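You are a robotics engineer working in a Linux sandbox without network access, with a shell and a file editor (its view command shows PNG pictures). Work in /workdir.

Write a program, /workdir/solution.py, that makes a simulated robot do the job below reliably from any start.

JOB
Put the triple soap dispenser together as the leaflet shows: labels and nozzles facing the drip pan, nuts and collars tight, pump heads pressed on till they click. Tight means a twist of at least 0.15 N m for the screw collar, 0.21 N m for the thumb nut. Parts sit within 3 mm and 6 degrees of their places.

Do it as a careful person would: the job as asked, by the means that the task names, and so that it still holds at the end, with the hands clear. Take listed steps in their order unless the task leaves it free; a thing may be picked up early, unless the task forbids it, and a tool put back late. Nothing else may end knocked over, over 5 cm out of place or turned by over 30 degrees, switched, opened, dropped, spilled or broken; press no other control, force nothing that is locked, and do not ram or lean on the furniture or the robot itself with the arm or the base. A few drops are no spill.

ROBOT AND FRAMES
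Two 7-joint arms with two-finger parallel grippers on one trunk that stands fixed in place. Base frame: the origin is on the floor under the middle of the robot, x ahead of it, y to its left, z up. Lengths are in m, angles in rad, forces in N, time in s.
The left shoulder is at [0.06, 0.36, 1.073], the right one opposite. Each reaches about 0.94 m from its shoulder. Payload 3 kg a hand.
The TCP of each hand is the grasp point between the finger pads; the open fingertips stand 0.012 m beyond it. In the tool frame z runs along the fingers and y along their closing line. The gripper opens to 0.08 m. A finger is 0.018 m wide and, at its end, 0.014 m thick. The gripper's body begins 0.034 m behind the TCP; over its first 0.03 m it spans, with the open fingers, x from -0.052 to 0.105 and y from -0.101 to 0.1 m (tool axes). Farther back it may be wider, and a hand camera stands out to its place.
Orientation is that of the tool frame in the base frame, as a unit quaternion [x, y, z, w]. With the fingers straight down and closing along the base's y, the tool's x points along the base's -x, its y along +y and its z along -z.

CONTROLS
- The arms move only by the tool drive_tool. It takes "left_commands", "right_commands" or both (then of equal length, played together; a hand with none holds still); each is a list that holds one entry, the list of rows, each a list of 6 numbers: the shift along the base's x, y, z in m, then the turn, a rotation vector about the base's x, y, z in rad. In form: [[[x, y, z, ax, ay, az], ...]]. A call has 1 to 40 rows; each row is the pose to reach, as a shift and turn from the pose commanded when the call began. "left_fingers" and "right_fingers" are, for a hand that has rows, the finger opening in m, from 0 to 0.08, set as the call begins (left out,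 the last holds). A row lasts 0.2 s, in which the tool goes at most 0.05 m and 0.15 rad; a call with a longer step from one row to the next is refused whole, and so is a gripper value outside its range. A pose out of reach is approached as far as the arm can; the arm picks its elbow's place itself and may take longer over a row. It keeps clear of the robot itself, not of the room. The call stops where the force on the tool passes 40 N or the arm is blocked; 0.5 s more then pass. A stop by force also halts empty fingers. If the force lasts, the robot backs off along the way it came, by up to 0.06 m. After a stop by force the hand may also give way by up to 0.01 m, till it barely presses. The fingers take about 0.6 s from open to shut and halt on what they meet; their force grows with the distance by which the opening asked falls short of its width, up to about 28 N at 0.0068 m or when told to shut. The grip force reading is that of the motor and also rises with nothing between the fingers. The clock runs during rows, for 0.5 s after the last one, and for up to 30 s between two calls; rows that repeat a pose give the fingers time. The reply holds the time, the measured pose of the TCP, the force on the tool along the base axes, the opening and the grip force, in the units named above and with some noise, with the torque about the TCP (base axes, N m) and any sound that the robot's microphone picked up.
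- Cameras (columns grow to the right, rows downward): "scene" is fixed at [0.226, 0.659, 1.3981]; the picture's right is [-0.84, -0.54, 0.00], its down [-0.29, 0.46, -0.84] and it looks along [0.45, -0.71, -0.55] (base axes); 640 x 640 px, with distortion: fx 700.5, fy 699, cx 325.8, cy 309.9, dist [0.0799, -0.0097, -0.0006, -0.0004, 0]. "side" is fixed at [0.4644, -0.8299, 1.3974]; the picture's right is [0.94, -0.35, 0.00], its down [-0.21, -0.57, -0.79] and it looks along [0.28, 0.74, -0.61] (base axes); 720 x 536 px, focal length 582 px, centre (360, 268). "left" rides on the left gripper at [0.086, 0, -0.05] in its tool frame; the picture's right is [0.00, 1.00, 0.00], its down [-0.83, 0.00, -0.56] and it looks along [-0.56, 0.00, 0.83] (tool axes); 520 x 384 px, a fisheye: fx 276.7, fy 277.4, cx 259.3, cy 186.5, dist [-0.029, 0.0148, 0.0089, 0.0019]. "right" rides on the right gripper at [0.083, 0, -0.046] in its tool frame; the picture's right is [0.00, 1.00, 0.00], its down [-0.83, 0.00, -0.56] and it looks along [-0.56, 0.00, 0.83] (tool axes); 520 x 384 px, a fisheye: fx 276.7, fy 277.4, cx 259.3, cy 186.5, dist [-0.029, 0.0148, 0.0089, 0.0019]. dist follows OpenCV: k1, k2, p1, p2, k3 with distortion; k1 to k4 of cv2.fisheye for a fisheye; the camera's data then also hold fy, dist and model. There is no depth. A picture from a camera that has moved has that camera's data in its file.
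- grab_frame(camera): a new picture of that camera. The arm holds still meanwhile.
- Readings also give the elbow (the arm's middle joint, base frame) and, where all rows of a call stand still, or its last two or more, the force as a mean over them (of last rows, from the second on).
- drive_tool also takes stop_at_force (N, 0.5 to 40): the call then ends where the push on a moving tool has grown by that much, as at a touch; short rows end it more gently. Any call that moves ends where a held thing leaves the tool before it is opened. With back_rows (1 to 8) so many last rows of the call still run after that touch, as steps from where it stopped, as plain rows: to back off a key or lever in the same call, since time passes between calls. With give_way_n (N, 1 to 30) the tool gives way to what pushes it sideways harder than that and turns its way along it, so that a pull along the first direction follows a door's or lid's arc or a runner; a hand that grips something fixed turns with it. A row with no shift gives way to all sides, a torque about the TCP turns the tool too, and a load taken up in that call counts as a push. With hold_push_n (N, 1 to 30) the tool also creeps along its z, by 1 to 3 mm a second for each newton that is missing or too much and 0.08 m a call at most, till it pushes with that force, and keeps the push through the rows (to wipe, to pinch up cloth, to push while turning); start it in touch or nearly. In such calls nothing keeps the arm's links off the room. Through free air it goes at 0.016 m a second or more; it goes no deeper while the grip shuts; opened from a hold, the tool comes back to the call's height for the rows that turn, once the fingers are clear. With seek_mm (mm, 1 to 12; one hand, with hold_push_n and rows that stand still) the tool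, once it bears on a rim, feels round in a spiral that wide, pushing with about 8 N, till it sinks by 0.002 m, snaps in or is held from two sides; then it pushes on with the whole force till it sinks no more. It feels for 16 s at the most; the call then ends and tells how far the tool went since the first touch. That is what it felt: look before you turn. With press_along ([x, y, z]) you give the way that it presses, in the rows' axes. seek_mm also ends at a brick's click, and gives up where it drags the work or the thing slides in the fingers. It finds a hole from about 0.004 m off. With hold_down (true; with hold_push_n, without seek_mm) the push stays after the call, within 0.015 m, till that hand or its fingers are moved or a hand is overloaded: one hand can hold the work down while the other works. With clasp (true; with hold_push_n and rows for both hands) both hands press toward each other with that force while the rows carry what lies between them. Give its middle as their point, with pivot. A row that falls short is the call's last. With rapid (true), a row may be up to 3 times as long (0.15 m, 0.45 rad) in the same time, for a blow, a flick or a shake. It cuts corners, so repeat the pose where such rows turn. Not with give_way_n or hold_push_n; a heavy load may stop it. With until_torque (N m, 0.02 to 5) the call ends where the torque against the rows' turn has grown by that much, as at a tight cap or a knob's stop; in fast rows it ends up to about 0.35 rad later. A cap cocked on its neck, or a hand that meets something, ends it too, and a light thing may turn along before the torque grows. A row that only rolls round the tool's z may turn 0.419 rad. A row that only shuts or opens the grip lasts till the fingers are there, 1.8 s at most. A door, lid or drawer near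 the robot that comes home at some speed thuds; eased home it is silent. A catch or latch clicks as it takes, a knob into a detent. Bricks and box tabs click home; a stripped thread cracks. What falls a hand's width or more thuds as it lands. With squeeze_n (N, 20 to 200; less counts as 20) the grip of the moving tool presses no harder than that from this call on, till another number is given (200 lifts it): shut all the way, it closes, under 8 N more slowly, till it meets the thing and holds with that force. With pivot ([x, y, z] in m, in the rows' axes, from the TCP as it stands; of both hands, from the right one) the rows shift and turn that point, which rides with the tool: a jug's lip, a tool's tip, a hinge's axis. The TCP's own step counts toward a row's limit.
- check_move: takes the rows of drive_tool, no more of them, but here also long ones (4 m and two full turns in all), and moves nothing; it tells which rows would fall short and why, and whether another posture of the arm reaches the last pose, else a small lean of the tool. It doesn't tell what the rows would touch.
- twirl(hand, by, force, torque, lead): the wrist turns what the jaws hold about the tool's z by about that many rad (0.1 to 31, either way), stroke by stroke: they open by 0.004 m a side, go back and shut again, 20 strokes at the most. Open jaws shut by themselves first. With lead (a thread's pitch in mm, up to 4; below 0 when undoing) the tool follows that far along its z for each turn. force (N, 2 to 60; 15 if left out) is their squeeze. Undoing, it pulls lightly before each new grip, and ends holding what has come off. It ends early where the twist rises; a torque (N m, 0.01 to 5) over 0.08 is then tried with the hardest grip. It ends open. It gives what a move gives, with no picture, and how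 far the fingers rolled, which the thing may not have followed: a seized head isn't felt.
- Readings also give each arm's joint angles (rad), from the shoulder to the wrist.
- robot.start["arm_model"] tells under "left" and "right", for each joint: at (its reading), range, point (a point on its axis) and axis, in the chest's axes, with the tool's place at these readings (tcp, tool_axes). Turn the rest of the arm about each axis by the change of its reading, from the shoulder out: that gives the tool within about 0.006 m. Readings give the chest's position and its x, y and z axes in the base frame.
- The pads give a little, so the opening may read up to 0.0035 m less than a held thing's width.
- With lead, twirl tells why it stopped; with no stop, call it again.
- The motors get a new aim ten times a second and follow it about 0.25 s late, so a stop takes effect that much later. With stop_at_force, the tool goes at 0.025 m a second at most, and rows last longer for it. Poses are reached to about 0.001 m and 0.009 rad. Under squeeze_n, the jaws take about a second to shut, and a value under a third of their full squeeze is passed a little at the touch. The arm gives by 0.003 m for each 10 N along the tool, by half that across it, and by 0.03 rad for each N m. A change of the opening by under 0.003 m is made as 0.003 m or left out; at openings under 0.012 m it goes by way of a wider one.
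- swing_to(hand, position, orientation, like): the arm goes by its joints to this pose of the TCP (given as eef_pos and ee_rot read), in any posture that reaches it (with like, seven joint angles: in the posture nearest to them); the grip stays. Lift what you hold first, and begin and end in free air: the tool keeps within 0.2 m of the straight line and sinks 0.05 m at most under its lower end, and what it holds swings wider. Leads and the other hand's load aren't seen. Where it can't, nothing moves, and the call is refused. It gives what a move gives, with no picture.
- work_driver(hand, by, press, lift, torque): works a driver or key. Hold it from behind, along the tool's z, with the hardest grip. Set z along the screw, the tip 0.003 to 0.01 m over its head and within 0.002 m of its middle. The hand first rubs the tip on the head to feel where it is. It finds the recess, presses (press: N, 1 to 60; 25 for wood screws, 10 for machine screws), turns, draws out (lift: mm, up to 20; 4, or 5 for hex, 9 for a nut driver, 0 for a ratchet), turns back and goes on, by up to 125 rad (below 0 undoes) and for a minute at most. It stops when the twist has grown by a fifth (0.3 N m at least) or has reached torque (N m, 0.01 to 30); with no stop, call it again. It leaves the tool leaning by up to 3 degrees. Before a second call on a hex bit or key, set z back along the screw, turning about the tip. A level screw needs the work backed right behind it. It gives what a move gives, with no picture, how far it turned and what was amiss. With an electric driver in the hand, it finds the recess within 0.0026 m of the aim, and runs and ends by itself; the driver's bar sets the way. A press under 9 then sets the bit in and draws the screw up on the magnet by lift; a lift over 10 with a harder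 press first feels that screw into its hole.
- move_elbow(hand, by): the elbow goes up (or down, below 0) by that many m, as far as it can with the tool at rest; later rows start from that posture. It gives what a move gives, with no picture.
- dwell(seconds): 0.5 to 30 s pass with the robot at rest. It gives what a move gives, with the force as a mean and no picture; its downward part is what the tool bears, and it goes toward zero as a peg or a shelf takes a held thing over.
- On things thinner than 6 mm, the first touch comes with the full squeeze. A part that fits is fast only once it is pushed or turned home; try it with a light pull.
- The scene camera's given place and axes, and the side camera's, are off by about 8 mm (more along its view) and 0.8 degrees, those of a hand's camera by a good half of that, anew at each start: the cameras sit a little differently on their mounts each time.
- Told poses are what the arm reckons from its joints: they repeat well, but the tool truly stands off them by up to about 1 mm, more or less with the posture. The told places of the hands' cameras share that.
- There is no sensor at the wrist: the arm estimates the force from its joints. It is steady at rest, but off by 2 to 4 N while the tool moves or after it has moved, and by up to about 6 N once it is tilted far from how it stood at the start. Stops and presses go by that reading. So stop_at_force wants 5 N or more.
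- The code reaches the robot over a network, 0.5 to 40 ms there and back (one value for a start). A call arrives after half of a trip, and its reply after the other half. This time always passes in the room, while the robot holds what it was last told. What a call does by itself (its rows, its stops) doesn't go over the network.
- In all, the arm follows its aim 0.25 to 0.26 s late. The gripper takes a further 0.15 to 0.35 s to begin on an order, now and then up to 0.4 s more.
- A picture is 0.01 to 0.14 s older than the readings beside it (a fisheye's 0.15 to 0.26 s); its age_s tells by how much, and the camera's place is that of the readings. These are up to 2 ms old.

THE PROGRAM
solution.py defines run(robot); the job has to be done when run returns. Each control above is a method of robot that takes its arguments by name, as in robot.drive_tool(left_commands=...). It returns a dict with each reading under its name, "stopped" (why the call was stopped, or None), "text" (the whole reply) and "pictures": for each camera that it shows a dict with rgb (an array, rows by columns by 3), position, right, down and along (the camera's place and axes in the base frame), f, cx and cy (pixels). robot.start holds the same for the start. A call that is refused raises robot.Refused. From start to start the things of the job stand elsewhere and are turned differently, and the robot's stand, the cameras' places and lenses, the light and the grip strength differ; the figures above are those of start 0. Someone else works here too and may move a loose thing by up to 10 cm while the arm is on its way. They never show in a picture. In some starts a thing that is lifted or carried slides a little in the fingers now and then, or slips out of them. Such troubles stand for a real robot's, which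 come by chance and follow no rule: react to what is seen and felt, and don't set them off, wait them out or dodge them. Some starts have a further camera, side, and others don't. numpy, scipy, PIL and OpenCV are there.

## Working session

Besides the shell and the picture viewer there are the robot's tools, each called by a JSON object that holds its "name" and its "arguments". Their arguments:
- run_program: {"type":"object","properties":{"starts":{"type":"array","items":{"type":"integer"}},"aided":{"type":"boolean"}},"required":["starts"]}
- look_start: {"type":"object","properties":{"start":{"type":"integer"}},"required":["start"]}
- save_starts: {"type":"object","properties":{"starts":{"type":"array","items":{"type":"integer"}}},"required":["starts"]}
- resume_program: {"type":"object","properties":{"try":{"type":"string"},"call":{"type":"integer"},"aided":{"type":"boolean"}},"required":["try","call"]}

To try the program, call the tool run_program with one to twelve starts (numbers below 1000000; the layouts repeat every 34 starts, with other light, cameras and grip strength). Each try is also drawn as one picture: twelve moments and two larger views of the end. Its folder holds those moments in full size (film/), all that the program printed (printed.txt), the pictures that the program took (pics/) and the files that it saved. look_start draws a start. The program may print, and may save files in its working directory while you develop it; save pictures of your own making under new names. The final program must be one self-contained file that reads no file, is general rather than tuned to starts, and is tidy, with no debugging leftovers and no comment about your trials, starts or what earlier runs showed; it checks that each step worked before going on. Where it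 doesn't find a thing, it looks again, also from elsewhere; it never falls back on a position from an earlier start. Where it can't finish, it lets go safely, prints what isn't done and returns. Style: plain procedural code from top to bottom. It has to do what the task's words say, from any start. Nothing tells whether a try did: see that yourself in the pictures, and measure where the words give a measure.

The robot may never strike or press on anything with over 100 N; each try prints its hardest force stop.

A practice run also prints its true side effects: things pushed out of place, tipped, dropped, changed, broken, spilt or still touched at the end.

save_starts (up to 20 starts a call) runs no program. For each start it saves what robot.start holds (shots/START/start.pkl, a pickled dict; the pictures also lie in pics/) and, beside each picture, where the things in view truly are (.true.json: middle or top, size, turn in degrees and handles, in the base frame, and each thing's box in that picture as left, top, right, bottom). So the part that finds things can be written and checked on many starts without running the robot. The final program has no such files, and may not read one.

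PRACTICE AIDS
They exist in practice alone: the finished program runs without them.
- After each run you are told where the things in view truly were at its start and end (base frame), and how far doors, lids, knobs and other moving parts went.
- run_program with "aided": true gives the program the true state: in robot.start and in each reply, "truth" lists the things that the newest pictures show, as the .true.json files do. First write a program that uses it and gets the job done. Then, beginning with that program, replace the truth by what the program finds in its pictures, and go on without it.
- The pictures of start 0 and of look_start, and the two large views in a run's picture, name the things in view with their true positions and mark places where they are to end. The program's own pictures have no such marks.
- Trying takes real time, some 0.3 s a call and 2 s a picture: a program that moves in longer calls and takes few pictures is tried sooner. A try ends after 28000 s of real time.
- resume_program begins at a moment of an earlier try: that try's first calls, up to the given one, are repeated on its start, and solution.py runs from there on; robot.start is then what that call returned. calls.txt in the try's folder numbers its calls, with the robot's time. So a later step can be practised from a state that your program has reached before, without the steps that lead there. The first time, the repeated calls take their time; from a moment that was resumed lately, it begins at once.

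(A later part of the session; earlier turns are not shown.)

```bash
cd /workdir; cat src/f_plan.py
```

```text
# ---------------------------------------------------------------- keeping clear

HAND_SKIN = surface_points(HAND_SOLIDS, 0.008)
WRIST_SKIN = 0.06 * unit(surface_points(np.array([box(1, 1, 1)]), 0.5))
NEAR = 0.02


@functools.cache
def finger_skin(width):
    return surface_points(finger_solids(width), 0.004)


def room_around(points, things):
    """The distance of each point from the nearest thing, up to NEAR."""
    room = np.full(len(points), NEAR)
    low, high = points.min(0) - NEAR, points.max(0) + NEAR
    for thing in things:
        solids, place = SHAPES[thing['kind']]['solids'], thing['pose']
        centres, halves = apply(place, solids[:, :3]), solids[:, 3:6] @ abs(place[:3, :3].T)
        near = ((centres + halves > low) & (centres - halves < high)).all(1)
        for solid, centre, half in zip(solids[near], centres[near], halves[near]):
            close = np.flatnonzero(abs(points[:, 2] - centre[2]) < half[2] + NEAR)
            close = close[(abs(points[close, :2] - centre[:2]) < half[:2] + NEAR).all(1)]
            if len(close):
                local = (points[close] - place[:3, 3]) @ place[:3, :3]
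                room[close] = np.minimum(room[close], distance_to(solid[None], local))
    return room


def tightness(hand, tool, width, things, load=None):
    """From 0, where the hand and its load have plenty of room, to 1 and more, where they would touch something."""
    fingers = apply(tool, finger_skin(round(width, 3)))
    body = np.vstack([apply(tool, HAND_SKIN), wrist_point(hand, tool) + WRIST_SKIN])
    room = room_around(np.vstack([fingers, body] + ([] if load is None else [apply(tool, load)])), things)
    fingers, body, carried = np.split(room, [len(fingers), len(fingers) + len(body)])
    return max(0, (0.006 - fingers.min()) / 0.005, (0.016 - body.min()) / 0.014, (0.006 - carried.min(initial=1)) / 0.005) / state['leeway']


def is_clear(hand, poses, width, things, load=None, limit=1.0):
    return all(tightness(hand, tool, width, things, load) < limit for tool in poses)


def along_line(tool, shift):
    count = int(np.ceil(np.linalg.norm(shift) / 0.012))
    return [shifted(tool, shift * (i + 1) / count) for i in range(count)]


def way_out(hand, tool, width, things, load=None, length=0.06):
    """A pose with free air above it to which the hand can draw back from this one, or None."""
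    back = -tool[:3, 2]
    directions = [UP] if back[2] > 0.999 else [back, UP, unit(UP + back)] if load is None else [UP, unit(UP + back), back]
    for shift in [length * direction for direction in directions] + [0.09 * back]:
        poses = along_line(tool, shift)
        if in_reach(hand, poses[-1]) and is_clear(hand, poses + along_line(poses[-1], 0.07 * UP), width, things, load):
            return poses[-1]
    return None


def drawn_in(hand, tool):
    """The pose, moved toward the shoulder as far as the arm needs."""
    for _ in range(60):
        if stretch(hand, tool) < LONGEST_STRETCH - 0.008:
            break
        tool = shifted(tool, 0.004 * unit((SHOULDER[hand] - tool[:3, 3]) * (1, 1, 0)))
    return tool


def raised(hand, tool, height):
    return drawn_in(hand, shifted(tool, (height - tool[2, 3]) * UP)) if height > tool[2, 3] else tool


def route(hand, start, end, width, things, load=None):
    """The corners of a way from start to end that passes over everything with room to spare.

    A hand that leans far at either end comes upright on the way, which keeps the wrist from flipping."""
    stops = [start, end]
    if max(start[2, 2], end[2, 2]) > -0.87:
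        straight = between(hand, start, end, 0.03)
        halfway = straight[len(straight) // 2]
        stops.insert(1, drawn_in(hand, pose(halfway[:3, 3], swing(halfway[:3, 2], -UP) @ halfway[:3, :3])))
    height = min(start[2, 3], end[2, 3]) if load is not None else TABLE_HEIGHT + 0.18
    while height < 1.2:
        corners = [raised(hand, tool, height) for tool in stops]
        poses = [tool for leg in zip(corners, corners[1:]) for tool in between(hand, *leg, 0.012, 0.07)]
        if is_clear(hand, corners[:1] + poses, width, things, load, 0.01):
            break
        height += 0.02
    return [raised(hand, tool, height + 0.015) for tool in stops] + [end]


# ---------------------------------------------------------------- ways to grip

ROUND = ('nut', 'collar', 'pump')


def grips_at(point, width, yaws, leans, cost=0.0, backs=(0,), spare=0.014, top=UP, rough=False):
    """Grips on a part in its own frame, from the side that is on top; the fingers lean about the line along which they close.

    A rough grip only serves to bring the part to a spare place."""
    return [dict(tool=pose(point, swing(UP, unit(np.array(top))) @ downward(*np.radians([yaw, lean]))) @ pose((0, 0, -back)), width=width,
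                 open=min(0.08, max(0.018, width + spare)), release=max(0.013, width + 0.008), cost=cost + 40 * back, rough=rough)
            for yaw in yaws for lean in leans for back in backs]


def make_grips():
    around, both = range(0, 360, 15), (0, 12, -12, 24, -24, 35, -35)
    steep, level, under = (45, -45, 57, -57), (90, -90), (135, -135, 147, -147, 180)
    grips = {
        'flask': grips_at((0, 0, 0.1085), 0.0255, around, both)
        + grips_at((0, 0, 0.1075), 0.0255, around, steep + (80, -80), 0.3, (0, 0.005))
        + grips_at((0, 0, 0.082), 0.048, range(0, 360, 90), steep, backs=(0.008, 0.014))
        + [grip for z in (0.02, 0.045, 0.07)
           for grip in grips_at((0, 0, z), 0.048, range(0, 360, 90), (90, -90, 110, -110), 6 * abs(z - 0.045), (0.008,))]
        + [grip for z in (0.012, 0.025) for grip in grips_at((0, 0, z), 0.048, range(0, 360, 90), (125, -125, 140, -140), 0.3, (0.008,))],
        'pump': grips_at((0, 0, 0.0165), 0.0135, around, both + steep, backs=(0, 0.004, 0.007))
        + grips_at((0, 0, -0.014), 0.0145, (0, 180), level + (70, -70, 110, -110), 0.2, (0.004, 0.007))
        + grips_at((0, 0, 0.0015), 0.003, (90, 270), both + steep, backs=(0.021,), top=(1, 0, 0), rough=True),
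        'collar': grips_at((0, 0, 0.015), 0.0353, around, both + steep, backs=(0, 0.003))
        + grips_at((0, 0, 0.0085), 0.0353, (0, 180), level) + grips_at((0, 0, 0.002), 0.0353, around, under, backs=(0, 0.003))
        + grips_at((0, 0, 0.0085), 0.017, (90, 270), both + steep, 0.3, (0, 0.005), top=(1, 0, 0), rough=True),
        'nut': grips_at((0, 0, 0.015), 0.0273, around, both + steep, backs=(0, 0.003)) + grips_at((0, 0, 0.014), 0.0273, (0, 180), steep, backs=(0.006,))
        + grips_at((0, 0, 0.012), 0.0273, (0, 180), level, backs=(0.001,)) + grips_at((0, 0, 0.004), 0.0273, around, under, backs=(0.003, 0.006))
        + grips_at((0, 0, 0.0087), 0.0175, (90, 270), both + steep, 0.3, (0.002, 0.006), top=(1, 0, 0), rough=True),
        'head': grips_at((0, 0, 0.015), 0.0233, [a + b for a in (0, 180) for b in (0, 15, -15, 28, -28)], both + steep, backs=(0, 0.003, 0.007, 0.01))
        + [grip for y in (0, 0.004, -0.004)
           for grip in grips_at((-0.02, y, 0.015), 0.0628, (90, 270), both + steep + (18, -18, 30, -30), 0.1 + 100 * abs(y), (0, 0.003, 0.006))]
        + [grip for x in (-0.026, -0.04) for grip in grips_at((x, 0, 0.019), 0.0084, (0, 180), both + steep, 0.4, (0, 0.005))]
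        + [grip for y in (0, 0.003, -0.003, 0.006, -0.006) for z, leans in ((0.016, steep + level), (0.009, under))
           for grip in grips_at((-0.02, y, z), 0.0628, (85, 95, 265, 275), leans, 0.3, (0.007, 0.009, 0.011))]
        + [grip for y in (0, 0.004, -0.004)
           for grip in grips_at((-0.0195, y, 0.018), 0.0628, (90, 270), both + steep, 0.3, (0.003, 0.006), top=(0.22, 0, 1), rough=True)]
        + [grip for side in (1, -1)
           for grip in grips_at((0, 0, 0.0098), 0.0195, (0, 180), both + steep, 0.3, (0.004, 0.008), top=(0, side, 0), rough=True)],
        'grate': grips_at((0, 0, 0.028), 0.0052, (90, 270), both),
        'pan': [grip for x in (-0.0235, 0.0235) for y in (0, 0.025, -0.025)
                for grip in grips_at((x, y, 0.019), 0.0023, (90, 270), both[:5], 8 * abs(y), spare=0.02)],
        'bar': [grip for y in (0, 0.035, -0.035) for grip in grips_at((0, y, 0.006), 0.0438, (90, 270), both, 3 * abs(y), (0, 0.007))]
        + [grip for y, width, cost in ((0.035, 0.0406, 0.3), (0.1147, 0.06, 1.5)) for side in (1, -1)
           for grip in grips_at((0, side * y, 0.008), width, (0, 180), (0, 6, -6, 12, -12, 18, -18, -23, -26, -30), cost, spare=0.0154, rough=True)]}
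    for kind in ('collar', 'nut', 'head'):
        grips[kind] += [dict(grip, open=grip['width'] + 0.006, release=grip['width'] + 0.006, cost=grip['cost'] + 0.4) for grip in grips[kind]]
    for kind in ('flask', 'pump', 'collar', 'nut', 'head', 'grate'):
        grips[kind] = [grip for grip in grips[kind] if distance_to(
            SHAPES[kind]['solids'], apply(grip['tool'], np.vstack([finger_skin(grip['release']), HAND_SKIN[HAND_SKIN[:, 2] > -0.05]]))).min() > 0.001]
    return grips


GRIPS = make_grips()


def strain(hand, tools):
    """How awkward poses are for the arm: the lean, and the nearness to its limits. Infinite out of reach."""
    lean = np.arccos(np.clip(-tools[..., 2, 2], -1, 1))
    bend = wrist_bend(hand, tools)
    cost = (lean + 10 * np.maximum(0, stretch(hand, tools) - 0.685) + 0.3 * np.maximum(0, abs(wrist_roll(hand, tools)) - 2)
            + 3 * np.maximum(0, 0.4 - bend))
    return np.where(in_reach(hand, tools) & (lean < 1.05) & (bend > 0.2), cost, np.inf)


def plan_grip(hand, tool, grip, part, things, pull):
    """How to reach a grip and lift the part out with it, or None if something is in the way."""
    tight = tightness(hand, tool, grip['open'], things)
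    if tight >= 1:
        return None
    lifted = shifted(tool, pull * UP)
    load = apply(np.linalg.inv(grip['tool']), SKIN[part['kind']])
    if not in_reach(hand, lifted) or not is_clear(hand, [tool] + along_line(tool, pull * UP), grip['width'], things):
        return None
    hover, out = way_out(hand, tool, grip['open'], things), way_out(hand, lifted, grip['width'], things, load, 0.024)
    return None if hover is None or out is None else dict(tool=tool, hover=hover, lifted=lifted, out=out, cost=0.5 * tight)


def free_height(part):
    """How far the part has to rise to come free of what is around it."""
    skin, things = apply(part['pose'], SKIN[part['kind']]), obstacles(part)
    return next((height for height in np.arange(0.008, 0.13, 0.002)
                 if all(room_around(skin + (height + more) * UP, things).min() > 0.0006 for more in (-0.003, 0.002, 0.007, 0.012))), 0.13)


def grip_strains(kind, places):
    """The strain for each hand, each of the part's places and each grip; poses that have failed count extra."""
    tools = np.array(places)[:, None] @ np.array([grip['tool'] for grip in GRIPS[kind]])
    costs = np.array([strain(hand, tools) for hand in HANDS])
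    for hand, failed in state['setbacks']:
        nearness = np.linalg.norm((tools - failed)[..., :3, :] * (1, 1, 1, 25), axis=(-2, -1))
        costs[HANDS.index(hand)] += 0.5 * np.maximum(0, 1 - nearness)
    return costs


def plan_transfer(part, goals, known, budget=3.0):
    """The best hand and grip for taking a part to one of the goals, or None. Known keeps the grips looked into so far."""
    things, grips = obstacles(part), GRIPS[part['kind']]
    costs = (grip_strains(part['kind'], [part['pose']]) + grip_strains(part['kind'], [goal['pose'] for goal in goals])
             + [grip['cost'] for grip in grips] + [[goal['cost']] for goal in goals])

    def look_into(hand, place, grip):
        tool = place @ grip['tool']
        key = hand, grip['open'], (tool.round(4) + 0).tobytes()
        if key not in known:
            rise = known.setdefault(place[:3, 2:].round(4).tobytes(), [])
            rise[:] = rise or [free_height(dict(part, pose=place))]
            known[key] = plan_grip(hand, tool, grip, part, things, rise[0])
        return known[key]

    best = dict(cost=budget)
    for h, g, i in zip(*np.unravel_index(np.argsort(costs, axis=None), costs.shape)):
        hand, goal, grip, cost = HANDS[h], goals[g], grips[i], costs[h, g, i]
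        if cost > best['cost'] - 0.1:
            break
        pick = (goal['spare'] or not grip['rough']) and look_into(hand, part['pose'], grip)
        place = pick and cost + pick['cost'] < best['cost'] and look_into(hand, goal['pose'], dict(grip, open=grip['release']))
        if place and cost + pick['cost'] + place['cost'] < best['cost']:
            best = dict(cost=cost + pick['cost'] + place['cost'], part=part, hand=hand, grip=grip, goal=goal, pick=pick, place=place)
    return best if 'hand' in best else None


def spare_places(part):
    """Free places where the part can be set down, upright or as it lies, to be gripped anew."""
    kind, mat = part['kind'], state['mat']['pose']
    rotations = [] if kind == 'pump' else [np.eye(3)]
    if part['pose'][2, 2] < (0.99 if kind == 'head' else 0.7):
        rotations.append(part['pose'][:3, :3])
    if part['pose'][2, 2] < -0.7:
        rotations += [rest_rotation(rest) for rest in TUMBLES.get(kind, [])[:-1]]
    spots = [*itertools.product([-0.15], np.arange(-0.13, 0.34, 0.035)), *itertools.product((-0.07, 0.0), (0.22, 0.27, 0.32)),
             *itertools.product((-0.15, -0.08), (-0.46, 0.46)), *itertools.product([-0.182], (-0.3, 0.06, 0.13, 0.2, 0.3))]
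    things, places = scenery(part), []
    for rotation, (x, y), yaw in itertools.product(rotations, spots, range(0, 360, 180 if kind in ('pan', 'grate') else 45)):
        place = mat @ pose((x, y, 0), turn(UP, np.radians(yaw)) @ rotation) @ pose(-SHAPES[kind]['solids'][0, :3])
        skin = apply(place, SKIN[kind])
        ground = ground_height(skin)
        lift = (ground[0] - skin[:, 2].min()) * UP
        if np.ptp(ground) == 0 and room_around(skin[::3] + lift, things).min() > 0.008:
            places.append(shifted(place, lift))
    return places


def plan_parking(bar):
    """How to take the bar from behind the base, if possible onto the supports that the grate has left. None if there is no way."""
    choices = [[state['mat']['pose'] @ pose((-0.163, y, 0.01), turn(UP, np.radians(yaw))) for yaw in yaws]
               for y, yaws in ((-0.099, (-7, 173)), (-0.033, (0, 180)))] + [spare_places(bar)]
    known = {}
    for places in choices:
        goals = [dict(pose=place, spare=True, cost=0) for place in places if room_around(apply(place, SKIN['bar']), known_parts(bar)).min() > 0.002]
        plan = goals and plan_transfer(bar, goals, known, 5.5)
        if plan:
            return plan
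    return None


def plan_detour(part, goals, known, budget):
    """The first of the transfers that take a part to one of the goals by way of spare places, or None."""
    kind = part['kind']
    places = [place for place in spare_places(part) if gap(place, part['pose'])[0] > 0.01 or gap(place, part['pose'])[1] > 0.5]
    if not places:
        return None
    goals = goals + [dict(pose=place, spare=True, cost=1.2 * (2 - place[2, 2])) for place in places if place[2, 2] > part['pose'][2, 2] + 0.4]
    last = grip_strains(kind, [goal['pose'] for goal in goals]) + [[goal['cost']] for goal in goals]
    least = (grip_strains(kind, places) + last.min(1, keepdims=True)).min((0, 2))
    stops = [dict(pose=place, spare=True, cost=cost + 0.3 * gap(place, goals[0]['pose'])[0]) for place, cost in zip(places, least)]
    best = None
    for _ in range(8):
        plan = plan_transfer(part, stops, known, best['cost'] if best else budget)
        if plan is None:
            break
        onward = plan_transfer(dict(part, pose=plan['goal']['pose']), goals, known, 5.5)
        plan['cost'] += (onward['cost'] if onward else 7) - plan['goal']['cost']
        plan['goal']['cost'] = np.inf
        if plan['cost'] < (best['cost'] if best else budget):
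            best = plan
    return best


def plan_move(part, goals):
    """How to take the part to one of the goals, directly or by a detour. None if there is no way."""
    known = {}
    direct = plan_transfer(part, goals, known)
    detour = (direct is None or direct['cost'] > 1.5) and plan_detour(part, goals, known, direct['cost'] - 0.7 if direct else 11)
    return dict(detour, cost=detour['cost'] + 0.7) if detour else direct


def plan_clearing(part):
    """How to take the nearest loose thing out of the way of a part that can't be gripped, or None."""
    def distance(other):
        return np.linalg.norm(middle(other) - middle(part))

    for other in sorted(known_parts(part), key=distance):
        if not other['mounted'] and other['kind'] not in ('pump', 'bar') and distance(other) < 0.13:
            places = [place for place in spare_places(other) if distance(dict(other, pose=place)) > 0.16]
            plan = places and plan_transfer(other, [dict(pose=place, spare=True, cost=gap(place, other['pose'])[0]) for place in places], {}, 4)
            if plan:
                return plan
    return None


def goals_at(kind, support, offset):
    """The poses, all equally right, in which a part sits at that offset from its support."""
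    step = 15 if kind in ROUND else 360 if kind in ('flask', 'head') else 180
    level = state['base']['pose'][:3, :3]
    return [dict(pose=pose(support['pose'][:3, 3] + level @ offset, level @ turn(UP, np.radians(yaw))), spare=False, cost=0)
            for yaw in range(0, 360, step)]
```

```bash
cd /workdir; cat src/d_camera.py src/e_find.py
```

```text
# ---------------------------------------------------------------- cameras

# How far a hand's camera may sit off its told place, along and about its own axes.
MOUNT_SPREAD = np.array([0.005, 0.005, 0.008, 0.01, 0.01, 0.01])


def make_view(hand, picture, tool, width):
    u, _, v = np.linalg.svd(np.column_stack([picture['right'], picture['down'], picture['along']]))
    return dict(hand=hand, tool=tool, width=width, told=pose(picture['position'], u @ v), rgb=np.asarray(picture['rgb']),
                focal=np.array([picture['f'], picture['fy']]), centre=np.array([picture['cx'], picture['cy']]),
                lens=np.r_[picture['dist'][::-1], 1.0],
                smooth=cv2.GaussianBlur(np.sqrt(np.asarray(picture['rgb'], np.float32) + 10), (0, 0), 0.7))


def camera_pose(view, mount=None):
    return nudged(view['told'], state['mount'][view['hand']] if mount is None else mount)


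def project(view, points, mount=None):
    camera = camera_pose(view, mount)
    local = (points - camera[:3, 3]) @ camera[:3, :3]
    radius = np.hypot(local[..., 0], local[..., 1]) + 1e-12
    angle = np.arctan2(radius, local[..., 2])
    return view['centre'] + view['focal'] * local[..., :2] * (angle * np.polyval(view['lens'], angle ** 2) / radius)[..., None]


def sight_lines(view, pixels, mount=None):
    flat = (pixels - view['centre']) / view['focal']
    angle = radius = np.linalg.norm(flat, axis=1) + 1e-12
    for _ in range(8):
        angle = radius / np.polyval(view['lens'], angle ** 2)
    return np.c_[flat * (np.sin(angle) / radius)[:, None], np.cos(angle)] @ camera_pose(view, mount)[:3, :3].T


def sample(image, pixels, how=cv2.INTER_LINEAR):
    """The image's values at an array of pixels with two leading axes."""
    pixels = pixels.astype(np.float32)
    return cv2.remap(image, pixels[..., 0], pixels[..., 1], how)


def in_frame(view, pixels):
    height, width = view['rgb'].shape[:2]
    u, v = pixels[..., 0], pixels[..., 1]
    return (u > 6) & (u < width - 7) & (v > 6) & (v < 0.88 * height) & (np.hypot(u - width / 2, v - height / 2) < 0.57 * width)


def visible(view, points, things):
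    """Tells for each point whether it is in the picture and not behind the fingers or one of the things."""
    eye = camera_pose(view)[:3, 3]
    seen = in_frame(view, project(view, points))
    fingers = finger_solids(view['width']) + [0, 0, 0, 0.002, 0.0015, 0.002, 0]
    for solids, place in [(fingers, view['tool'])] + [(SHAPES[t['kind']]['solids'], t['pose']) for t in things]:
        inverse = np.linalg.inv(place)
        seen[seen] = ~hidden_by(solids, apply(inverse, points[seen]), apply(inverse, eye))
    return seen


def calibrate_by_features(views):
    """How the camera sits on its mount, from features that several of its pictures share."""
    sift = cv2.SIFT_create(1200, contrastThreshold=0.02)
    features = []
    for view in views:
        grey = cv2.resize(cv2.cvtColor(view['rgb'], cv2.COLOR_RGB2GRAY), None, fx=2, fy=2, interpolation=cv2.INTER_CUBIC)
        points, descriptors = sift.detectAndCompute(grey, None)
        features.append(((np.array([p.pt for p in points]) + 0.25) / 2 - 0.5, descriptors))
    pairs = []
    for i, j in itertools.combinations(range(len(views)), 2):
        matches = [m for m, other in cv2.BFMatcher().knnMatch(features[i][1], features[j][1], k=2)
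                   if m.distance < 0.65 * other.distance]
        a, b = features[i][0][[m.queryIdx for m in matches]], features[j][0][[m.trainIdx for m in matches]]
        moved = np.linalg.norm(a - b, axis=1) > 3
        if moved.sum() > 3:
            pairs.append((views[i], views[j], a[moved], b[moved]))

    def misfit(mount):
        errors = [mount / MOUNT_SPREAD]
        for one, other, a, b in pairs:
            baseline = camera_pose(other, mount)[:3, 3] - camera_pose(one, mount)[:3, 3]
            first, second = sight_lines(one, a, mount), sight_lines(other, b, mount)
            normals = np.cross(baseline, first), np.cross(baseline, second)
            errors.append(one['focal'][0] * np.sum(first * normals[1], axis=1) / np.linalg.norm(np.hstack(normals), axis=1))
        return np.concatenate(errors)

    mount = np.zeros(6)
    for scale in (3, 1, 0.4):
        mount = least_squares(misfit, mount, loss='cauchy', f_scale=scale, x_scale=0.001).x
    return mount


# ---------------------------------------------------------------- fitting shapes to edges

def visible_edges(view, thing, others):
    """Points on the thing's edges that the picture should show: in its own frame, as pixels, and their normals."""
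    place, eye = thing['pose'], camera_pose(view)[:3, 3]
    spacing = max(0.002, 0.018 * np.linalg.norm(eye - place[:3, 3]))
    samples = edge_samples(thing['kind'], apply(np.linalg.inv(place), eye), spacing)
    samples = samples[visible(view, apply(place, samples[:, :3]), [thing, *others])]
    pixels = project(view, apply(place, samples[:, :3]))
    tangent = unit(project(view, apply(place, samples[:, :3] + 1e-4 * samples[:, 3:])) - pixels)
    return samples[:, :3], pixels, tangent[:, ::-1] * (-1, 1)


def edge_field(view):
    """Each pixel's edge as a vector at twice the angle of its normal, up to 1 long on the edge's crest."""
    if 'field' not in view:
        across, down = (cv2.Sobel(view['smooth'], -1, *order, scale=0.125) for order in ((1, 0), (0, 1)))
        field = np.stack([np.sum(across ** 2 - down ** 2, axis=2), np.sum(2 * across * down, axis=2)], axis=-1)
        view['field'] = field / (cv2.dilate(np.linalg.norm(field, axis=2), np.ones((5, 5)))[..., None] + 0.1)
    return view['field']


def doubled(normals):
    return np.c_[normals[:, 0] ** 2 - normals[:, 1] ** 2, 2 * normals[:, 0] * normals[:, 1]]


def edge_evidence(thing, views, others):
    """How strongly the pictures show edges that run along the thing's own: about 0.55 where it is, 0.1 by chance."""
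    edges = [(view, *visible_edges(view, thing, others)[1:]) for view in views]
    total = sum(np.sum(sample(edge_field(view), pixels[None]) * doubled(normals)) for view, pixels, normals in edges if len(pixels))
    return total / max(25, sum(len(pixels) for _, pixels, _ in edges))


def align(thing, views, others, spread, frame):
    """Tries many steps within the spread and returns the one that lays the thing's edges best on the pictures'."""
    edges = [visible_edges(view, thing, others) for view in views]
    count = max(25, sum(len(points) for points, _, _ in edges))
    steps = np.zeros((30, 6))
    for blur, shrink in ((3, 1.2), (2, 0.5), (1.3, 0.25), (0.8, 0.12), (0.5, 0.06)):
        tried = np.repeat(np.vstack([steps, np.zeros((4, 6))]), 30, axis=0)
        steps = np.vstack([steps, tried + shrink * spread * state['random'].normal(size=tried.shape)])
        scores = -0.006 * np.sum((steps / spread) ** 2, axis=1)
        for view, (points, _, normals) in zip(views, edges):
            if len(points):
                local = apply(np.linalg.inv(frame) @ thing['pose'], points)
                moved = local @ Rotation.from_rotvec(-steps[:, 3:]).as_matrix() + steps[:, None, :3]
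                field = sample(cv2.GaussianBlur(edge_field(view), (0, 0), blur), project(view, apply(frame, moved)))
                scores += np.hypot(1, blur) * np.sum(field * doubled(normals), axis=(1, 2)) / count
        steps = steps[np.argsort(-scores)[:30]]
    return steps[0]


def match_edges(view, thing, others, reach):
    """Looks across each visible model edge for the picture's edge.

    Returns the model points, the pixels found, the edges' normals and how many points were tried."""
    points, pixels, normal = visible_edges(view, thing, others)
    if not len(points):
        return points, pixels, normal, 0
    tangent = normal[:, ::-1] * (1, -1)
    offsets = np.arange(-reach - 1, reach + 1.01, 0.25)
    across = pixels[:, None] + offsets[:, None] * normal[:, None]
    profile = sum(sample(view['smooth'], across + side * tangent[:, None], cv2.INTER_CUBIC) for side in (-1.2, 0, 1.2)) / 3
    slope = np.linalg.norm(profile[:, 4:] - profile[:, :-4], axis=2)
    before, here, after = slope[:, :-2], slope[:, 1:-1], slope[:, 2:]
    offsets = offsets[3:-3]
    merit = np.sqrt(here) * np.exp(-0.5 * (offsets / reach) ** 2) * ((here >= before) & (here >= after) & (here > 0.3))
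    best = np.arange(len(merit)), merit.argmax(1)
    found = merit[best] > 0
    fine = 0.125 * (before[best] - after[best]) / np.minimum(before[best] - 2 * here[best] + after[best], -1e-6)
    targets = pixels + (offsets[best[1]] + fine)[:, None] * normal
    return points[found], targets[found], normal[found], len(points)


def fit(thing, views, others, spread, reaches=None, frame=None, with_mount=False):
    """Moves a thing so that its edges lie on those in the pictures. Returns the share of edges that agree.

    The spread tells how far it may be off along and about the axes of the frame (the base's, if none is given)."""
    anchor = thing['pose']
    if frame is None:
        frame = pose(middle(thing))
    offset = np.linalg.inv(frame) @ anchor
    mount = state['mount'][views[0]['hand']]
    spread = np.r_[spread, MOUNT_SPREAD / 4] if with_mount else np.array(spread)
    step = np.zeros(len(spread))
    if reaches is None:
        step, reaches = align(thing, views, others, spread, frame), (2, 1.5, 1.5)
        thing['pose'] = nudged(frame, step) @ offset
    for reach in reaches:
        matches = [match_edges(view, thing, others, reach) for view in views]

        def misfit(values):
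            place = nudged(frame, values[:6]) @ offset
            return np.concatenate([
                np.sum((project(view, apply(place, points), mount + values[6:] if with_mount else None) - targets) * normals, axis=1)
                for view, (points, targets, normals, _) in zip(views, matches)])

        errors = misfit(step)
        slopes = np.column_stack([(misfit(step + 1e-5 * e) - errors) / 1e-5 for e in np.eye(len(step))])
        change = np.zeros(len(step))
        for scale in (reach, reach / 2, reach / 3, reach / 3):
            weights = 1 / (1 + ((errors + slopes @ change) / scale) ** 2) * min(1, 60 / max(1, len(errors)))
            change = -np.linalg.solve(slopes.T * weights @ slopes + np.diag(spread ** -2.0),
                                      slopes.T * weights @ errors + step / spread ** 2)
        step += change
        thing['pose'] = nudged(frame, step[:6]) @ offset
        if with_mount:
            state['mount'][views[0]['hand']] = mount + step[6:]
    return np.sum(abs(misfit(step)) < 0.7) / max(25, sum(match[3] for match in matches))


def refit(thing, views, others, spread, frame=None):
    """Fits a thing close to where it is thought to be, or farther off if the pictures clearly agree better there."""
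    far = dict(thing)
    share = fit(thing, views, others, 0.4 * np.array(spread), (2.5, 2, 1.5), frame)
    far_share = fit(far, views, others, spread, None, frame)
    if far_share > share + 0.08:
        thing['pose'], share = far['pose'], far_share
    return share


# ---------------------------------------------------------------- finding things

# Colours as log(red / green) and log(blue / green), counted from the mat's.
TINTS = {'mat': (0, 0), 'wood': (0.37, -0.31), 'grey': (0.21, -0.04), 'cloth': (0.95, 0.05),
         'shampoo': (0.66, -0.63), 'conditioner': (0.45, 0.04), 'body wash': (-0.22, -0.44)}
# How bright the grey parts are, as the log of their ratio to the mat.
TONES = {'pan': (0, 9), 'pump': (-0.1, 9), 'grate': (-9, 0.35), 'nut': (-9, 0.15), 'head': (-9, 0.15)}
CELL = 0.002
CELLS = np.stack(np.meshgrid(np.arange(0.5, 0.96, CELL), np.arange(-0.8, 0.8, CELL), [0.0], indexing='ij'), axis=-1)[:, :, 0]

# The ways a part can rest, as turns about its x and y in degrees, and the turn about the vertical after which it repeats.
RESTS = {'flask': [(0, 0, 90), (0, 90, 360)], 'pan': [(0, 0, 180)], 'grate': [(0, 0, 180)], 'bar': [(0, 0, 180)],
         'collar': [(0, 0, 1)], 'nut': [(0, 0, 1)], 'head': [(0, 0, 360)], 'pump': [(0, 84, 360)]}
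# The further ways in which it can rest after a fall.
TUMBLES = {'collar': [(0, 90, 360), (180, 0, 1)], 'nut': [(0, 90, 360), (180, 0, 1)], 'head': [(85, -8, 360), (-85, -8, 360), (180, 0, 360)]}
# How high above the mat a falling part may be caught: on the base's plate, on the pan or the block, on the rack or the bar.
LEDGES = (0.0115, 0.031, 0.107)


def rest_rotation(rest):
    return Rotation.from_euler('xy', rest[:2], degrees=True).as_matrix()


def tints_of(colours, hand):
    logs = np.log((colours + np.float32(8)) / (state['mat colour'][hand] + 8))
    return logs[..., ::2] - logs[..., 1:2], logs[..., 1]


def learn_mat_colour(view):
    """The mat is the bluest large area on the table."""
    pixels = project(view, CELLS[30:180:3, 200:600:3] + TABLE_HEIGHT * UP)
    colours = sample(view['rgb'], pixels)[in_frame(view, pixels)] + 1.0
    blueness = np.log(colours[:, 2] / colours[:, 0])
    state['mat colour'][view['hand']] = np.median(colours[abs(blueness - np.percentile(blueness, 80)) < 0.08], axis=0)


def likeness(view, thing):
    """An image that tells how well each pixel's colour suits the thing."""
    if 'classes' not in view:
        tints, view['tones'] = tints_of(cv2.GaussianBlur(view['rgb'], (0, 0), 0.8), view['hand'])
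        nearest = np.argmin([np.sum((tints - np.float32(tint)) ** 2, axis=2) for tint in TINTS.values()], axis=0)
        view['classes'] = {name: nearest == i for i, name in enumerate(TINTS)}
    grey, tones = view['classes']['grey'], view['tones']
    if thing['kind'] == 'flask':
        return np.float32(view['classes'][thing['name']] + 0.7 * grey)
    in_own_shadow = view['tool'][2, 3] < TABLE_HEIGHT + 0.15
    low, high = (-9, 9) if in_own_shadow else TONES.get(thing['kind'], (-9, 9))
    return np.float32((grey | (tones < -1.2)) & (tones > low) & (tones < high))


def uncovered(view, things, above=0.0):
    """An image that is 1 where the picture shows neither the fingers nor one of the things that reach above that height."""
    image = np.ones(view['rgb'].shape[:2], np.uint8)
    fingers = finger_solids(view['width']) + [0, 0, 0, 0.003, 0.003, 0.003, 0]
    camera = camera_pose(view)
    for solids, place in [(fingers, view['tool'])] + [(SHAPES[t['kind']]['solids'], t['pose']) for t in things]:
        for solid in solids:
            points = apply(place, surface_points(solid[None], max(solid[3:6]) / 2))
            points = points[unit(points - camera[:3, 3]) @ camera[:3, 2] > 0.2]
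            if len(points) and points[:, 2].max() > above:
                cv2.fillConvexPoly(image, cv2.convexHull(np.int32(project(view, points).round())), 0)
    return cv2.erode(image, np.ones((3, 3)))


def ground_height(points, ceiling=0.013):
    """The height of the highest flat top under each point, leaving out those more than the ceiling above the mat."""
    mat = state['mat']['pose']
    heights = np.full(points.shape[:-1], -MAT_THICKNESS)
    grounds = [(thing['pose'], SHAPES[thing['kind']]['solids']) for thing in scenery() if thing.get('mounted', True)]
    for place, solids in [(mat, [MAT]), *grounds]:
        local = apply(np.linalg.inv(place), points)
        for solid in solids:
            top = place[2, 3] + solid[2] + solid[5] - mat[2, 3]
            if top < ceiling and not solid[6]:
                heights[(abs(local[..., :2] - solid[:2]) < solid[3:5]).all(-1) & (heights < top)] = top
    return mat[2, 3] + heights


def skin_and_ground(part):
    """Points all over a part and the height of what is below each."""
    skin = apply(part['pose'], SKIN[part['kind']])
    return skin, ground_height(skin, max(0.013, middle(part)[2] - state['mat']['pose'][2, 3]))


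TIPPINGS = Rotation.from_rotvec([(x, y, 0) for x in range(-20, 21) for y in range(-20, 21) if np.hypot(x, y) < 21], degrees=True).as_matrix()


def turned_about(place, centre, rotation):
    return pose(centre, rotation) @ shifted(place, -centre)


def set_down(part):
    """The pose in which the part comes to rest on the ground below it, tipping a little if it must."""
    centre = middle(part)
    skin, ground = skin_and_ground(part)
    heights = np.max(ground - TIPPINGS[:, 2] @ (skin - centre).T, axis=1)
    best = np.argmin(heights + 0.004 * np.arccos(TIPPINGS[:, 2, 2]) ** 2)
    return shifted(turned_about(part['pose'], centre, TIPPINGS[best]), (heights[best] - centre[2]) * UP)


def occupancy(thing, views, masks, points):
    """For each point of a level grid, how far the pictures agree that the thing's colour is there."""
    total, weight = np.zeros(points.shape[:2]), np.zeros(points.shape[:2])
    for view, mask in zip(views, masks):
        pixels = project(view, points)
        distance = np.linalg.norm(points - camera_pose(view)[:3, 3], axis=2)
        counts = in_frame(view, pixels) * sample(mask, pixels, cv2.INTER_NEAREST) * (distance < 0.55) / distance ** 2
        total += counts * sample(likeness(view, thing), pixels)
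        weight += counts
    return np.float32(((total + 0.5) / (weight + 1)) ** 2)


def best_matches(occupied, solids, rotation, height, yaws, allowed=True):
    """Where the cut through the solids at that height suits the occupied cells best: score, cell and rotation."""
    size = int((np.max(np.linalg.norm(abs(solids[:, :3]) + solids[:, 3:6], axis=1)) + 0.012) / CELL)
    steps = np.arange(-size, size + 1) * CELL
    plane = np.stack(np.meshgrid(steps, steps, [height], indexing='ij'), axis=-1).reshape(-1, 3)
    scores = []
    for yaw in yaws:
        depth = distance_to(solids, plane @ turn(UP, yaw) @ rotation).reshape(len(steps), -1)
        inside = depth < 0.0005
        around = cv2.dilate(np.uint8(inside), cv2.getStructuringElement(cv2.MORPH_ELLIPSE, (9, 9))) & ~inside
        scores.append(cv2.filter2D(occupied, -1, np.float32(inside / inside.sum() - around / around.sum())))
    best = np.where(allowed, np.max(scores, axis=0), -1)
    peaks = np.argwhere(best == cv2.dilate(best, np.ones((9, 9))))
    peaks = sorted(map(tuple, peaks), key=lambda cell: -best[cell])[:3]
    return [(best[cell], cell, turn(UP, yaws[np.argmax([score[cell] for score in scores])]) @ rotation) for cell in peaks]


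def find_base(views, kind):
    """Looks for the base all over the table. Returns the share of its edges that agree, and the base."""
    base = dict(kind=kind)
    occupied = occupancy(base, views, [uncovered(view, []) for view in views], CELLS + (TABLE_HEIGHT + 0.02) * UP)
    found = []
    for _, cell, rotation in best_matches(occupied, np.array([PLATE]), np.eye(3), 0.01, np.radians(range(-21, 22, 3))):
        place = pose(CELLS[cell] + (TABLE_HEIGHT + MAT_THICKNESS) * UP, rotation)
        trial = dict(base, pose=place)
        share = fit(trial, views, [], (0.01, 0.01, 0.01, 0.002, 0.002, 0.05), (8, 6, 4, 3, 2, 1.5))
        found.append((share, trial))
    return max(found, key=lambda entry: entry[0])


def best_views(thing, views, others, count=4):
    """The pictures that show most of the thing from close by."""
    skin = apply(thing['pose'], SKIN[thing['kind']][::7])
    worth = [np.mean(visible(view, skin, others)) ** 2 / np.linalg.norm(camera_pose(view)[:3, 3] - middle(thing)) for view in views]
    return [views[i] for i in np.argsort(worth)[::-1][:count] if worth[i] >= 0.2 * max(worth)]


def coloured_share(thing, views, others):
    """How much of what the pictures should show of the thing has its colour."""
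    skin = apply(thing['pose'], SKIN[thing['kind']])
    values = [sample(likeness(view, thing), project(view, skin)[None])[0, visible(view, skin, others)] for view in views]
    return np.sum(np.concatenate(values)) / max(1, sum(map(len, values)))


def rate(part, views, others):
    """Scores a pose by the part's edges and colour in the pictures."""
    part['score'] = edge_evidence(part, views, others) * min(1, coloured_share(part, views, others) / 0.6)


def score_of(part):
    return part['score']


def colour_around(part, views):
    """How much of what is right around the part in the pictures has its colour."""
    around = []
    for view in views:
        free = uncovered(view, [part])
        around.append(likeness(view, part)[free & cv2.dilate(uncovered(view, []) - free, np.ones((11, 11))) > 0])
    return np.sum(np.concatenate(around)) / max(1, sum(map(len, around)))


def loneliness(part, views):
    """A factor on the score: a blob all by itself is likely the part, a patch of a larger one is not."""
    return max(0.5, 1.6 - 1.5 * colour_around(part, views))


def guess_poses(part, views, others, ledge):
    """Rough poses in which the part may rest on the table or the mat, or on a ledge that high above the mat."""
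    kind, mat = part['kind'], state['mat']['pose']
    local = apply(np.linalg.inv(mat), CELLS)
    on_table = (abs(local[..., 1]) < 0.57) & (local[..., 0] > -0.255) & (local[..., 0] < 0.15)
    cells, ground = CELLS, ground_height(CELLS, ledge + 0.005)
    allowed = room_around((CELLS + ground[..., None] * UP).reshape(-1, 3), [dict(state['mat'], kind='backdrop')]).reshape(ground.shape) > 0.006
    if ledge:
        near = abs(local[0, :, 1]) < 0.33
        allowed &= cv2.dilate(np.uint8(ground > mat[2, 3] + ledge - 0.005), np.ones((15, 15))) > 0
        cells, on_table, allowed, ground = CELLS[:, near], on_table[:, near], allowed[:, near], np.array(mat[2, 3] + ledge)
    masks = [uncovered(view, others, ledge and ground + 0.006) for view in views]
    guesses = []
    for rest in RESTS[kind] + TUMBLES.get(kind, []) * part['fallen']:
        rotation = rest_rotation(rest)
        heights = SKIN[kind] @ rotation[2]
        cut = np.clip(np.percentile(heights, 40 if kind == 'pump' else 70), heights.min() + 0.004, heights.min() + 0.03)
        levels = (0.01, 0.7 * np.ptp(heights)) if kind == 'flask' else (cut - heights.min(),)
        occupied = on_table * np.min([occupancy(part, views, masks, cells + (ground + level)[..., None] * UP) for level in levels], axis=0)
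        yaws = np.radians(range(0, rest[2], 4 if kind in ('bar', 'pan', 'grate', 'pump') else 10))
        guesses += [(score, pose(cells[cell] + (ledge and ground - heights.min()) * UP, turned))
                    for score, cell, turned in best_matches(occupied, SHAPES[kind]['solids'], rotation, cut, yaws, allowed)]
    if kind == 'pump':
        guesses += [(score, turned_about(place, place[:3, 3], turn(UP, np.pi))) for score, place in guesses]
    best = max(score for score, _ in guesses)
    return [place for score, place in guesses if score >= best - 0.4 * abs(best)]


def search(part, views, others, ledge=0):
    """Looks for a part that rests on the ground or on a ledge. Returns it in the pose that scores best."""
    trials = []
    for place, reaches in itertools.product(guess_poses(part, views, others, ledge), [(5, 4, 3), None] if ledge else [(5, 4, 3)]):
        trial = dict(part, pose=set_down(dict(part, pose=place)))
        chosen = best_views(trial, views, others)
        if not ledge:
            slide_onto_colour(trial, chosen, others)
        settle(trial, chosen, others, reaches)
        trials.append(trial)
    polished = []
    for trial in sorted(trials, key=score_of, reverse=True)[:3 if ledge else 4]:
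        trial = polish(trial, views, others)
        chosen = best_views(trial, views, others)
        if ledge:
            contrast = coloured_share(trial, chosen, others) - colour_around(trial, chosen)
            trial['score'] *= np.clip(contrast / 0.4, 0, 1.4 if len(chosen) > 1 else 0.7)
        elif part['fallen']:
            trial['score'] *= loneliness(trial, chosen)
        polished.append(trial)
        if trial['score'] > (0.8 if part['fallen'] and not ledge else 0.33):
            break
    return max(polished, key=score_of)


def slide_onto_colour(part, views, others):
    """Shifts and turns a part over the ground until the pictures show its colour all over it."""
    centre = middle(part)
    skin = apply(part['pose'], state['random'].choice(SKIN[part['kind']], 200))
    seen = [skin[visible(view, skin, others)] - centre for view in views]
    images = [cv2.GaussianBlur(likeness(view, part), (0, 0), 1.5) for view in views]
    best, spread = np.zeros(3), np.array([0.01, 0.01, 0.028 / np.max(np.linalg.norm((skin - centre)[:, :2], axis=1))])
    for shrink in (1, 0.6, 0.3, 0.15):
        steps = best + shrink * spread * np.vstack([np.zeros(3), state['random'].uniform(-1, 1, (400, 3))])
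        turns = Rotation.from_rotvec(-steps[:, 2:] * UP).as_matrix()
        scores = sum(sample(image, project(view, points @ turns + centre + (steps * (1, 1, 0))[:, None])).sum(1)
                     for view, image, points in zip(views, images, seen) if len(points))
        best = steps[np.argmax(scores)]
    part['pose'] = shifted(turned_about(part['pose'], centre, turn(UP, best[2])), best * (1, 1, 0))
    part['pose'] = set_down(part)


def levelling(rotation):
    """The turn that sets the most upright of the rotation's axes exactly upright, and its angle."""
    axis = rotation[:, np.argmax(abs(rotation[2]))]
    error = np.cross(axis, np.sign(axis[2]) * UP)
    angle = np.arcsin(np.linalg.norm(error))
    return turn(unit(error), angle), angle


def settle(part, views, others, reaches):
    """Fits a resting part's pose from a rough one and scores it by its edges, its colour and its height."""
    tilt = 0.02 if part['kind'] in ('pan', 'nut', 'collar') else 0.07
    fit(part, views, others, (0.005, 0.005, 0.003, tilt, tilt, 0.15), reaches)
    level, angle = levelling(part['pose'][:3, :3])
    if angle < 0.07:
        part['pose'], tilt = turned_about(part['pose'], middle(part), level), 0.001
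    fit(part, views, others, (0.002, 0.002, 0.002, tilt, tilt, 0.1), (2, 1.5))
    skin, ground = skin_and_ground(part)
    off_ground = max(0, abs(np.min(skin[:, 2] - ground)) - 0.005)
    buried = max(0, -room_around(skin, [thing for thing in others if thing.get('mounted')]).min() - 0.004)
    rate(part, views, others)
    part['score'] /= 1 + ((off_ground + buried) / 0.004) ** 2


def polish(part, views, others):
    """Fits the part again from poses near its own and returns the best fit."""
    views = best_views(part, views, others)
    settle(part, views, others, (3,))
    radius = np.max(np.linalg.norm((apply(part['pose'], SKIN[part['kind']]) - middle(part))[:, :2], axis=1))
    for attempt in range(24):
        if part['score'] > (0.5 if attempt < 6 else 0.38):
            break
        step = state['random'].normal(size=6) * (0.003, 0.003, 0.002, 0.12, 0.12, 0.013 / radius)
        trial = dict(part, pose=shifted(turned_about(part['pose'], middle(part), turn(step[3:], 1)), step[:3]))
        if attempt % 2 == 0 or attempt < 6 and part['kind'] == 'pan':
            trial['pose'] = set_down(trial)
        settle(trial, views, others, None if attempt % 3 == 1 else (5, 4, 3))
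        if trial['score'] > part['score'] + 0.015:
            part = trial
    return part


def read_label(flask, views):
    """Turns the flask's frame so that its label lies toward -x, as far as the faces seen so far tell."""
    patches = np.array([[(-0.0242, y, z) for y in np.linspace(-0.013, 0.013, 9) for z in np.linspace(*span, 4)]
                        for span in ((0.036, 0.062), (0.072, 0.077))])
    faces, sureness = flask['faces'], flask['sureness']
    for face, view in itertools.product(range(4), views):
        place = flask['pose'] @ pose(rotation=turn(UP, face * np.pi / 2))
        points = apply(place, patches)
        toward = camera_pose(view)[:3, 3] - points[0].mean(0)
        facing = unit(toward) @ -place[:3, 0]
        worth = facing / max(0.15, np.linalg.norm(toward))
        seen = visible(view, points.reshape(-1, 3), scenery(flask)).reshape(2, -1)
        if facing > 0.2 and seen.mean(1).min() > 0.5 and worth > sureness[face]:
            likeness(view, flask)
            tones, grey = (sample(np.float32(image), project(view, points)) for image in (view['tones'], view['classes']['grey']))
            faces[face] = tones[0, seen[0]].mean() - tones[1, seen[1]].mean() + 0.3 * grey[0, seen[0]].mean()
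            sureness[face] = worth
    best = int(np.argmax(faces))
    flask.update(pose=flask['pose'] @ pose(rotation=turn(UP, best * np.pi / 2)), faces=np.roll(faces, -best), sureness=np.roll(sureness, -best))


def forget_label(flask):
    flask.update(faces=np.full(4, 0.45), sureness=np.zeros(4))


def label_is_known(flask):
    return flask['faces'][0] > 0.45 or np.count_nonzero(flask['sureness']) == 3
```

```bash
cd /workdir; ls runs | tail -30; for r in 029 031; do for d in runs/${r}_*; do echo -n "$d: "; grep -h "lowered pan\|sought pan" $d/log.txt | awk '{printf "%s %s %s %s %s| ", $3,$5,$6,$7,$8}'; echo; done; done; grep -h SHORT runs/031*/log.txt | cut -c1-420
```

```text
028_start39
028_start43
028_start46
028_start54
028_start55
028_start56
028_start59
028_start63
028_start66
029_start41
029_start42
029_start44
029_start45
029_start47
029_start48
029_start49
029_start50
029_start51
029_start58
029_start60
029_start67
030_start45
031_start70
031_start71
031_start72
031_start75
031_start78
031_start81
031_start84
031_start93
runs/029_start41: lowered 0.40 True [0.0000 0.0000]| 
runs/029_start42: lowered 2.58 True [0.0000 0.0000]| sought [-0.8 -0.4 3.1] | lowered 5.63 True [2.0 0.0]| sought [-0.0 -1.1 2.6] | sought [1.7 0.5 2.0] | 
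runs/029_start44: lowered 0.26 True [0.0000 0.0000]| 
runs/029_start45: lowered 1.11 True [0.0000 0.0000]| 
runs/029_start47: lowered -0.17 True [0.0000 0.0000]| 
runs/029_start48: lowered 0.70 True [0.0000 0.0000]| 
runs/029_start49: lowered 2.37 True [0.0000 0.0000]| sought [-1.3 -1.4 -0.3] | 
runs/029_start50: lowered 0.05322 True [0.0000 0.0000]| 
runs/029_start51: lowered 5.56 True [0.0000 0.0000]| sought [2.2 -0.7 0.1] | 
runs/029_start58: lowered 1.47 True [0.0000 0.0000]| 
runs/029_start60: lowered 0.42 True [0.0000 0.0000]| 
runs/029_start67: lowered 0.98 True [0.0000 0.0000]| 
runs/031_start70: lowered 1.88 True [0.0000 0.0000]| 
runs/031_start71: lowered -0.27 True [0.0000 0.0000]| 
runs/031_start72: lowered 0.06026 True [0.0000 0.0000]| 
runs/031_start75: lowered 4.19 True [0.0000 0.0000]| sought [-1.6 1.8 1.5] | 
runs/031_start78: lowered 0.95 True [0.0000 0.0000]| 
runs/031_start81: lowered 0.35 True [0.0000 0.0000]| 
runs/031_start84: lowered 0.70 True [0.0000 0.0000]| 
runs/031_start93: lowered 0.001228 True [0.0000 0.0000]| 
1348 t2710 SHORT right [-8.2 3.2 18.9] 0.21 0.70 1.05 [2.857, -1.47, -1.569, 0.915, -1.492, 1.628, -1.25] t: 2710.3 left_eef_pos: [0.4497, 0.5, 1.0799] left_ee_rot: [-0.001, 1.0, -0.001, 0.0] left_ft_force: [0.0, -1.9, 1.6] left_ft_torque: [0.25, -0.12, 0.08] left_width: 0.0798 left_grip_force: 0.0 left_joint angles: [-0.634, -0.428, 0.267, 2.473, 0.126, 1.086, -0.447] left_elbow: [0.025, 0.308, 1.3939]
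```

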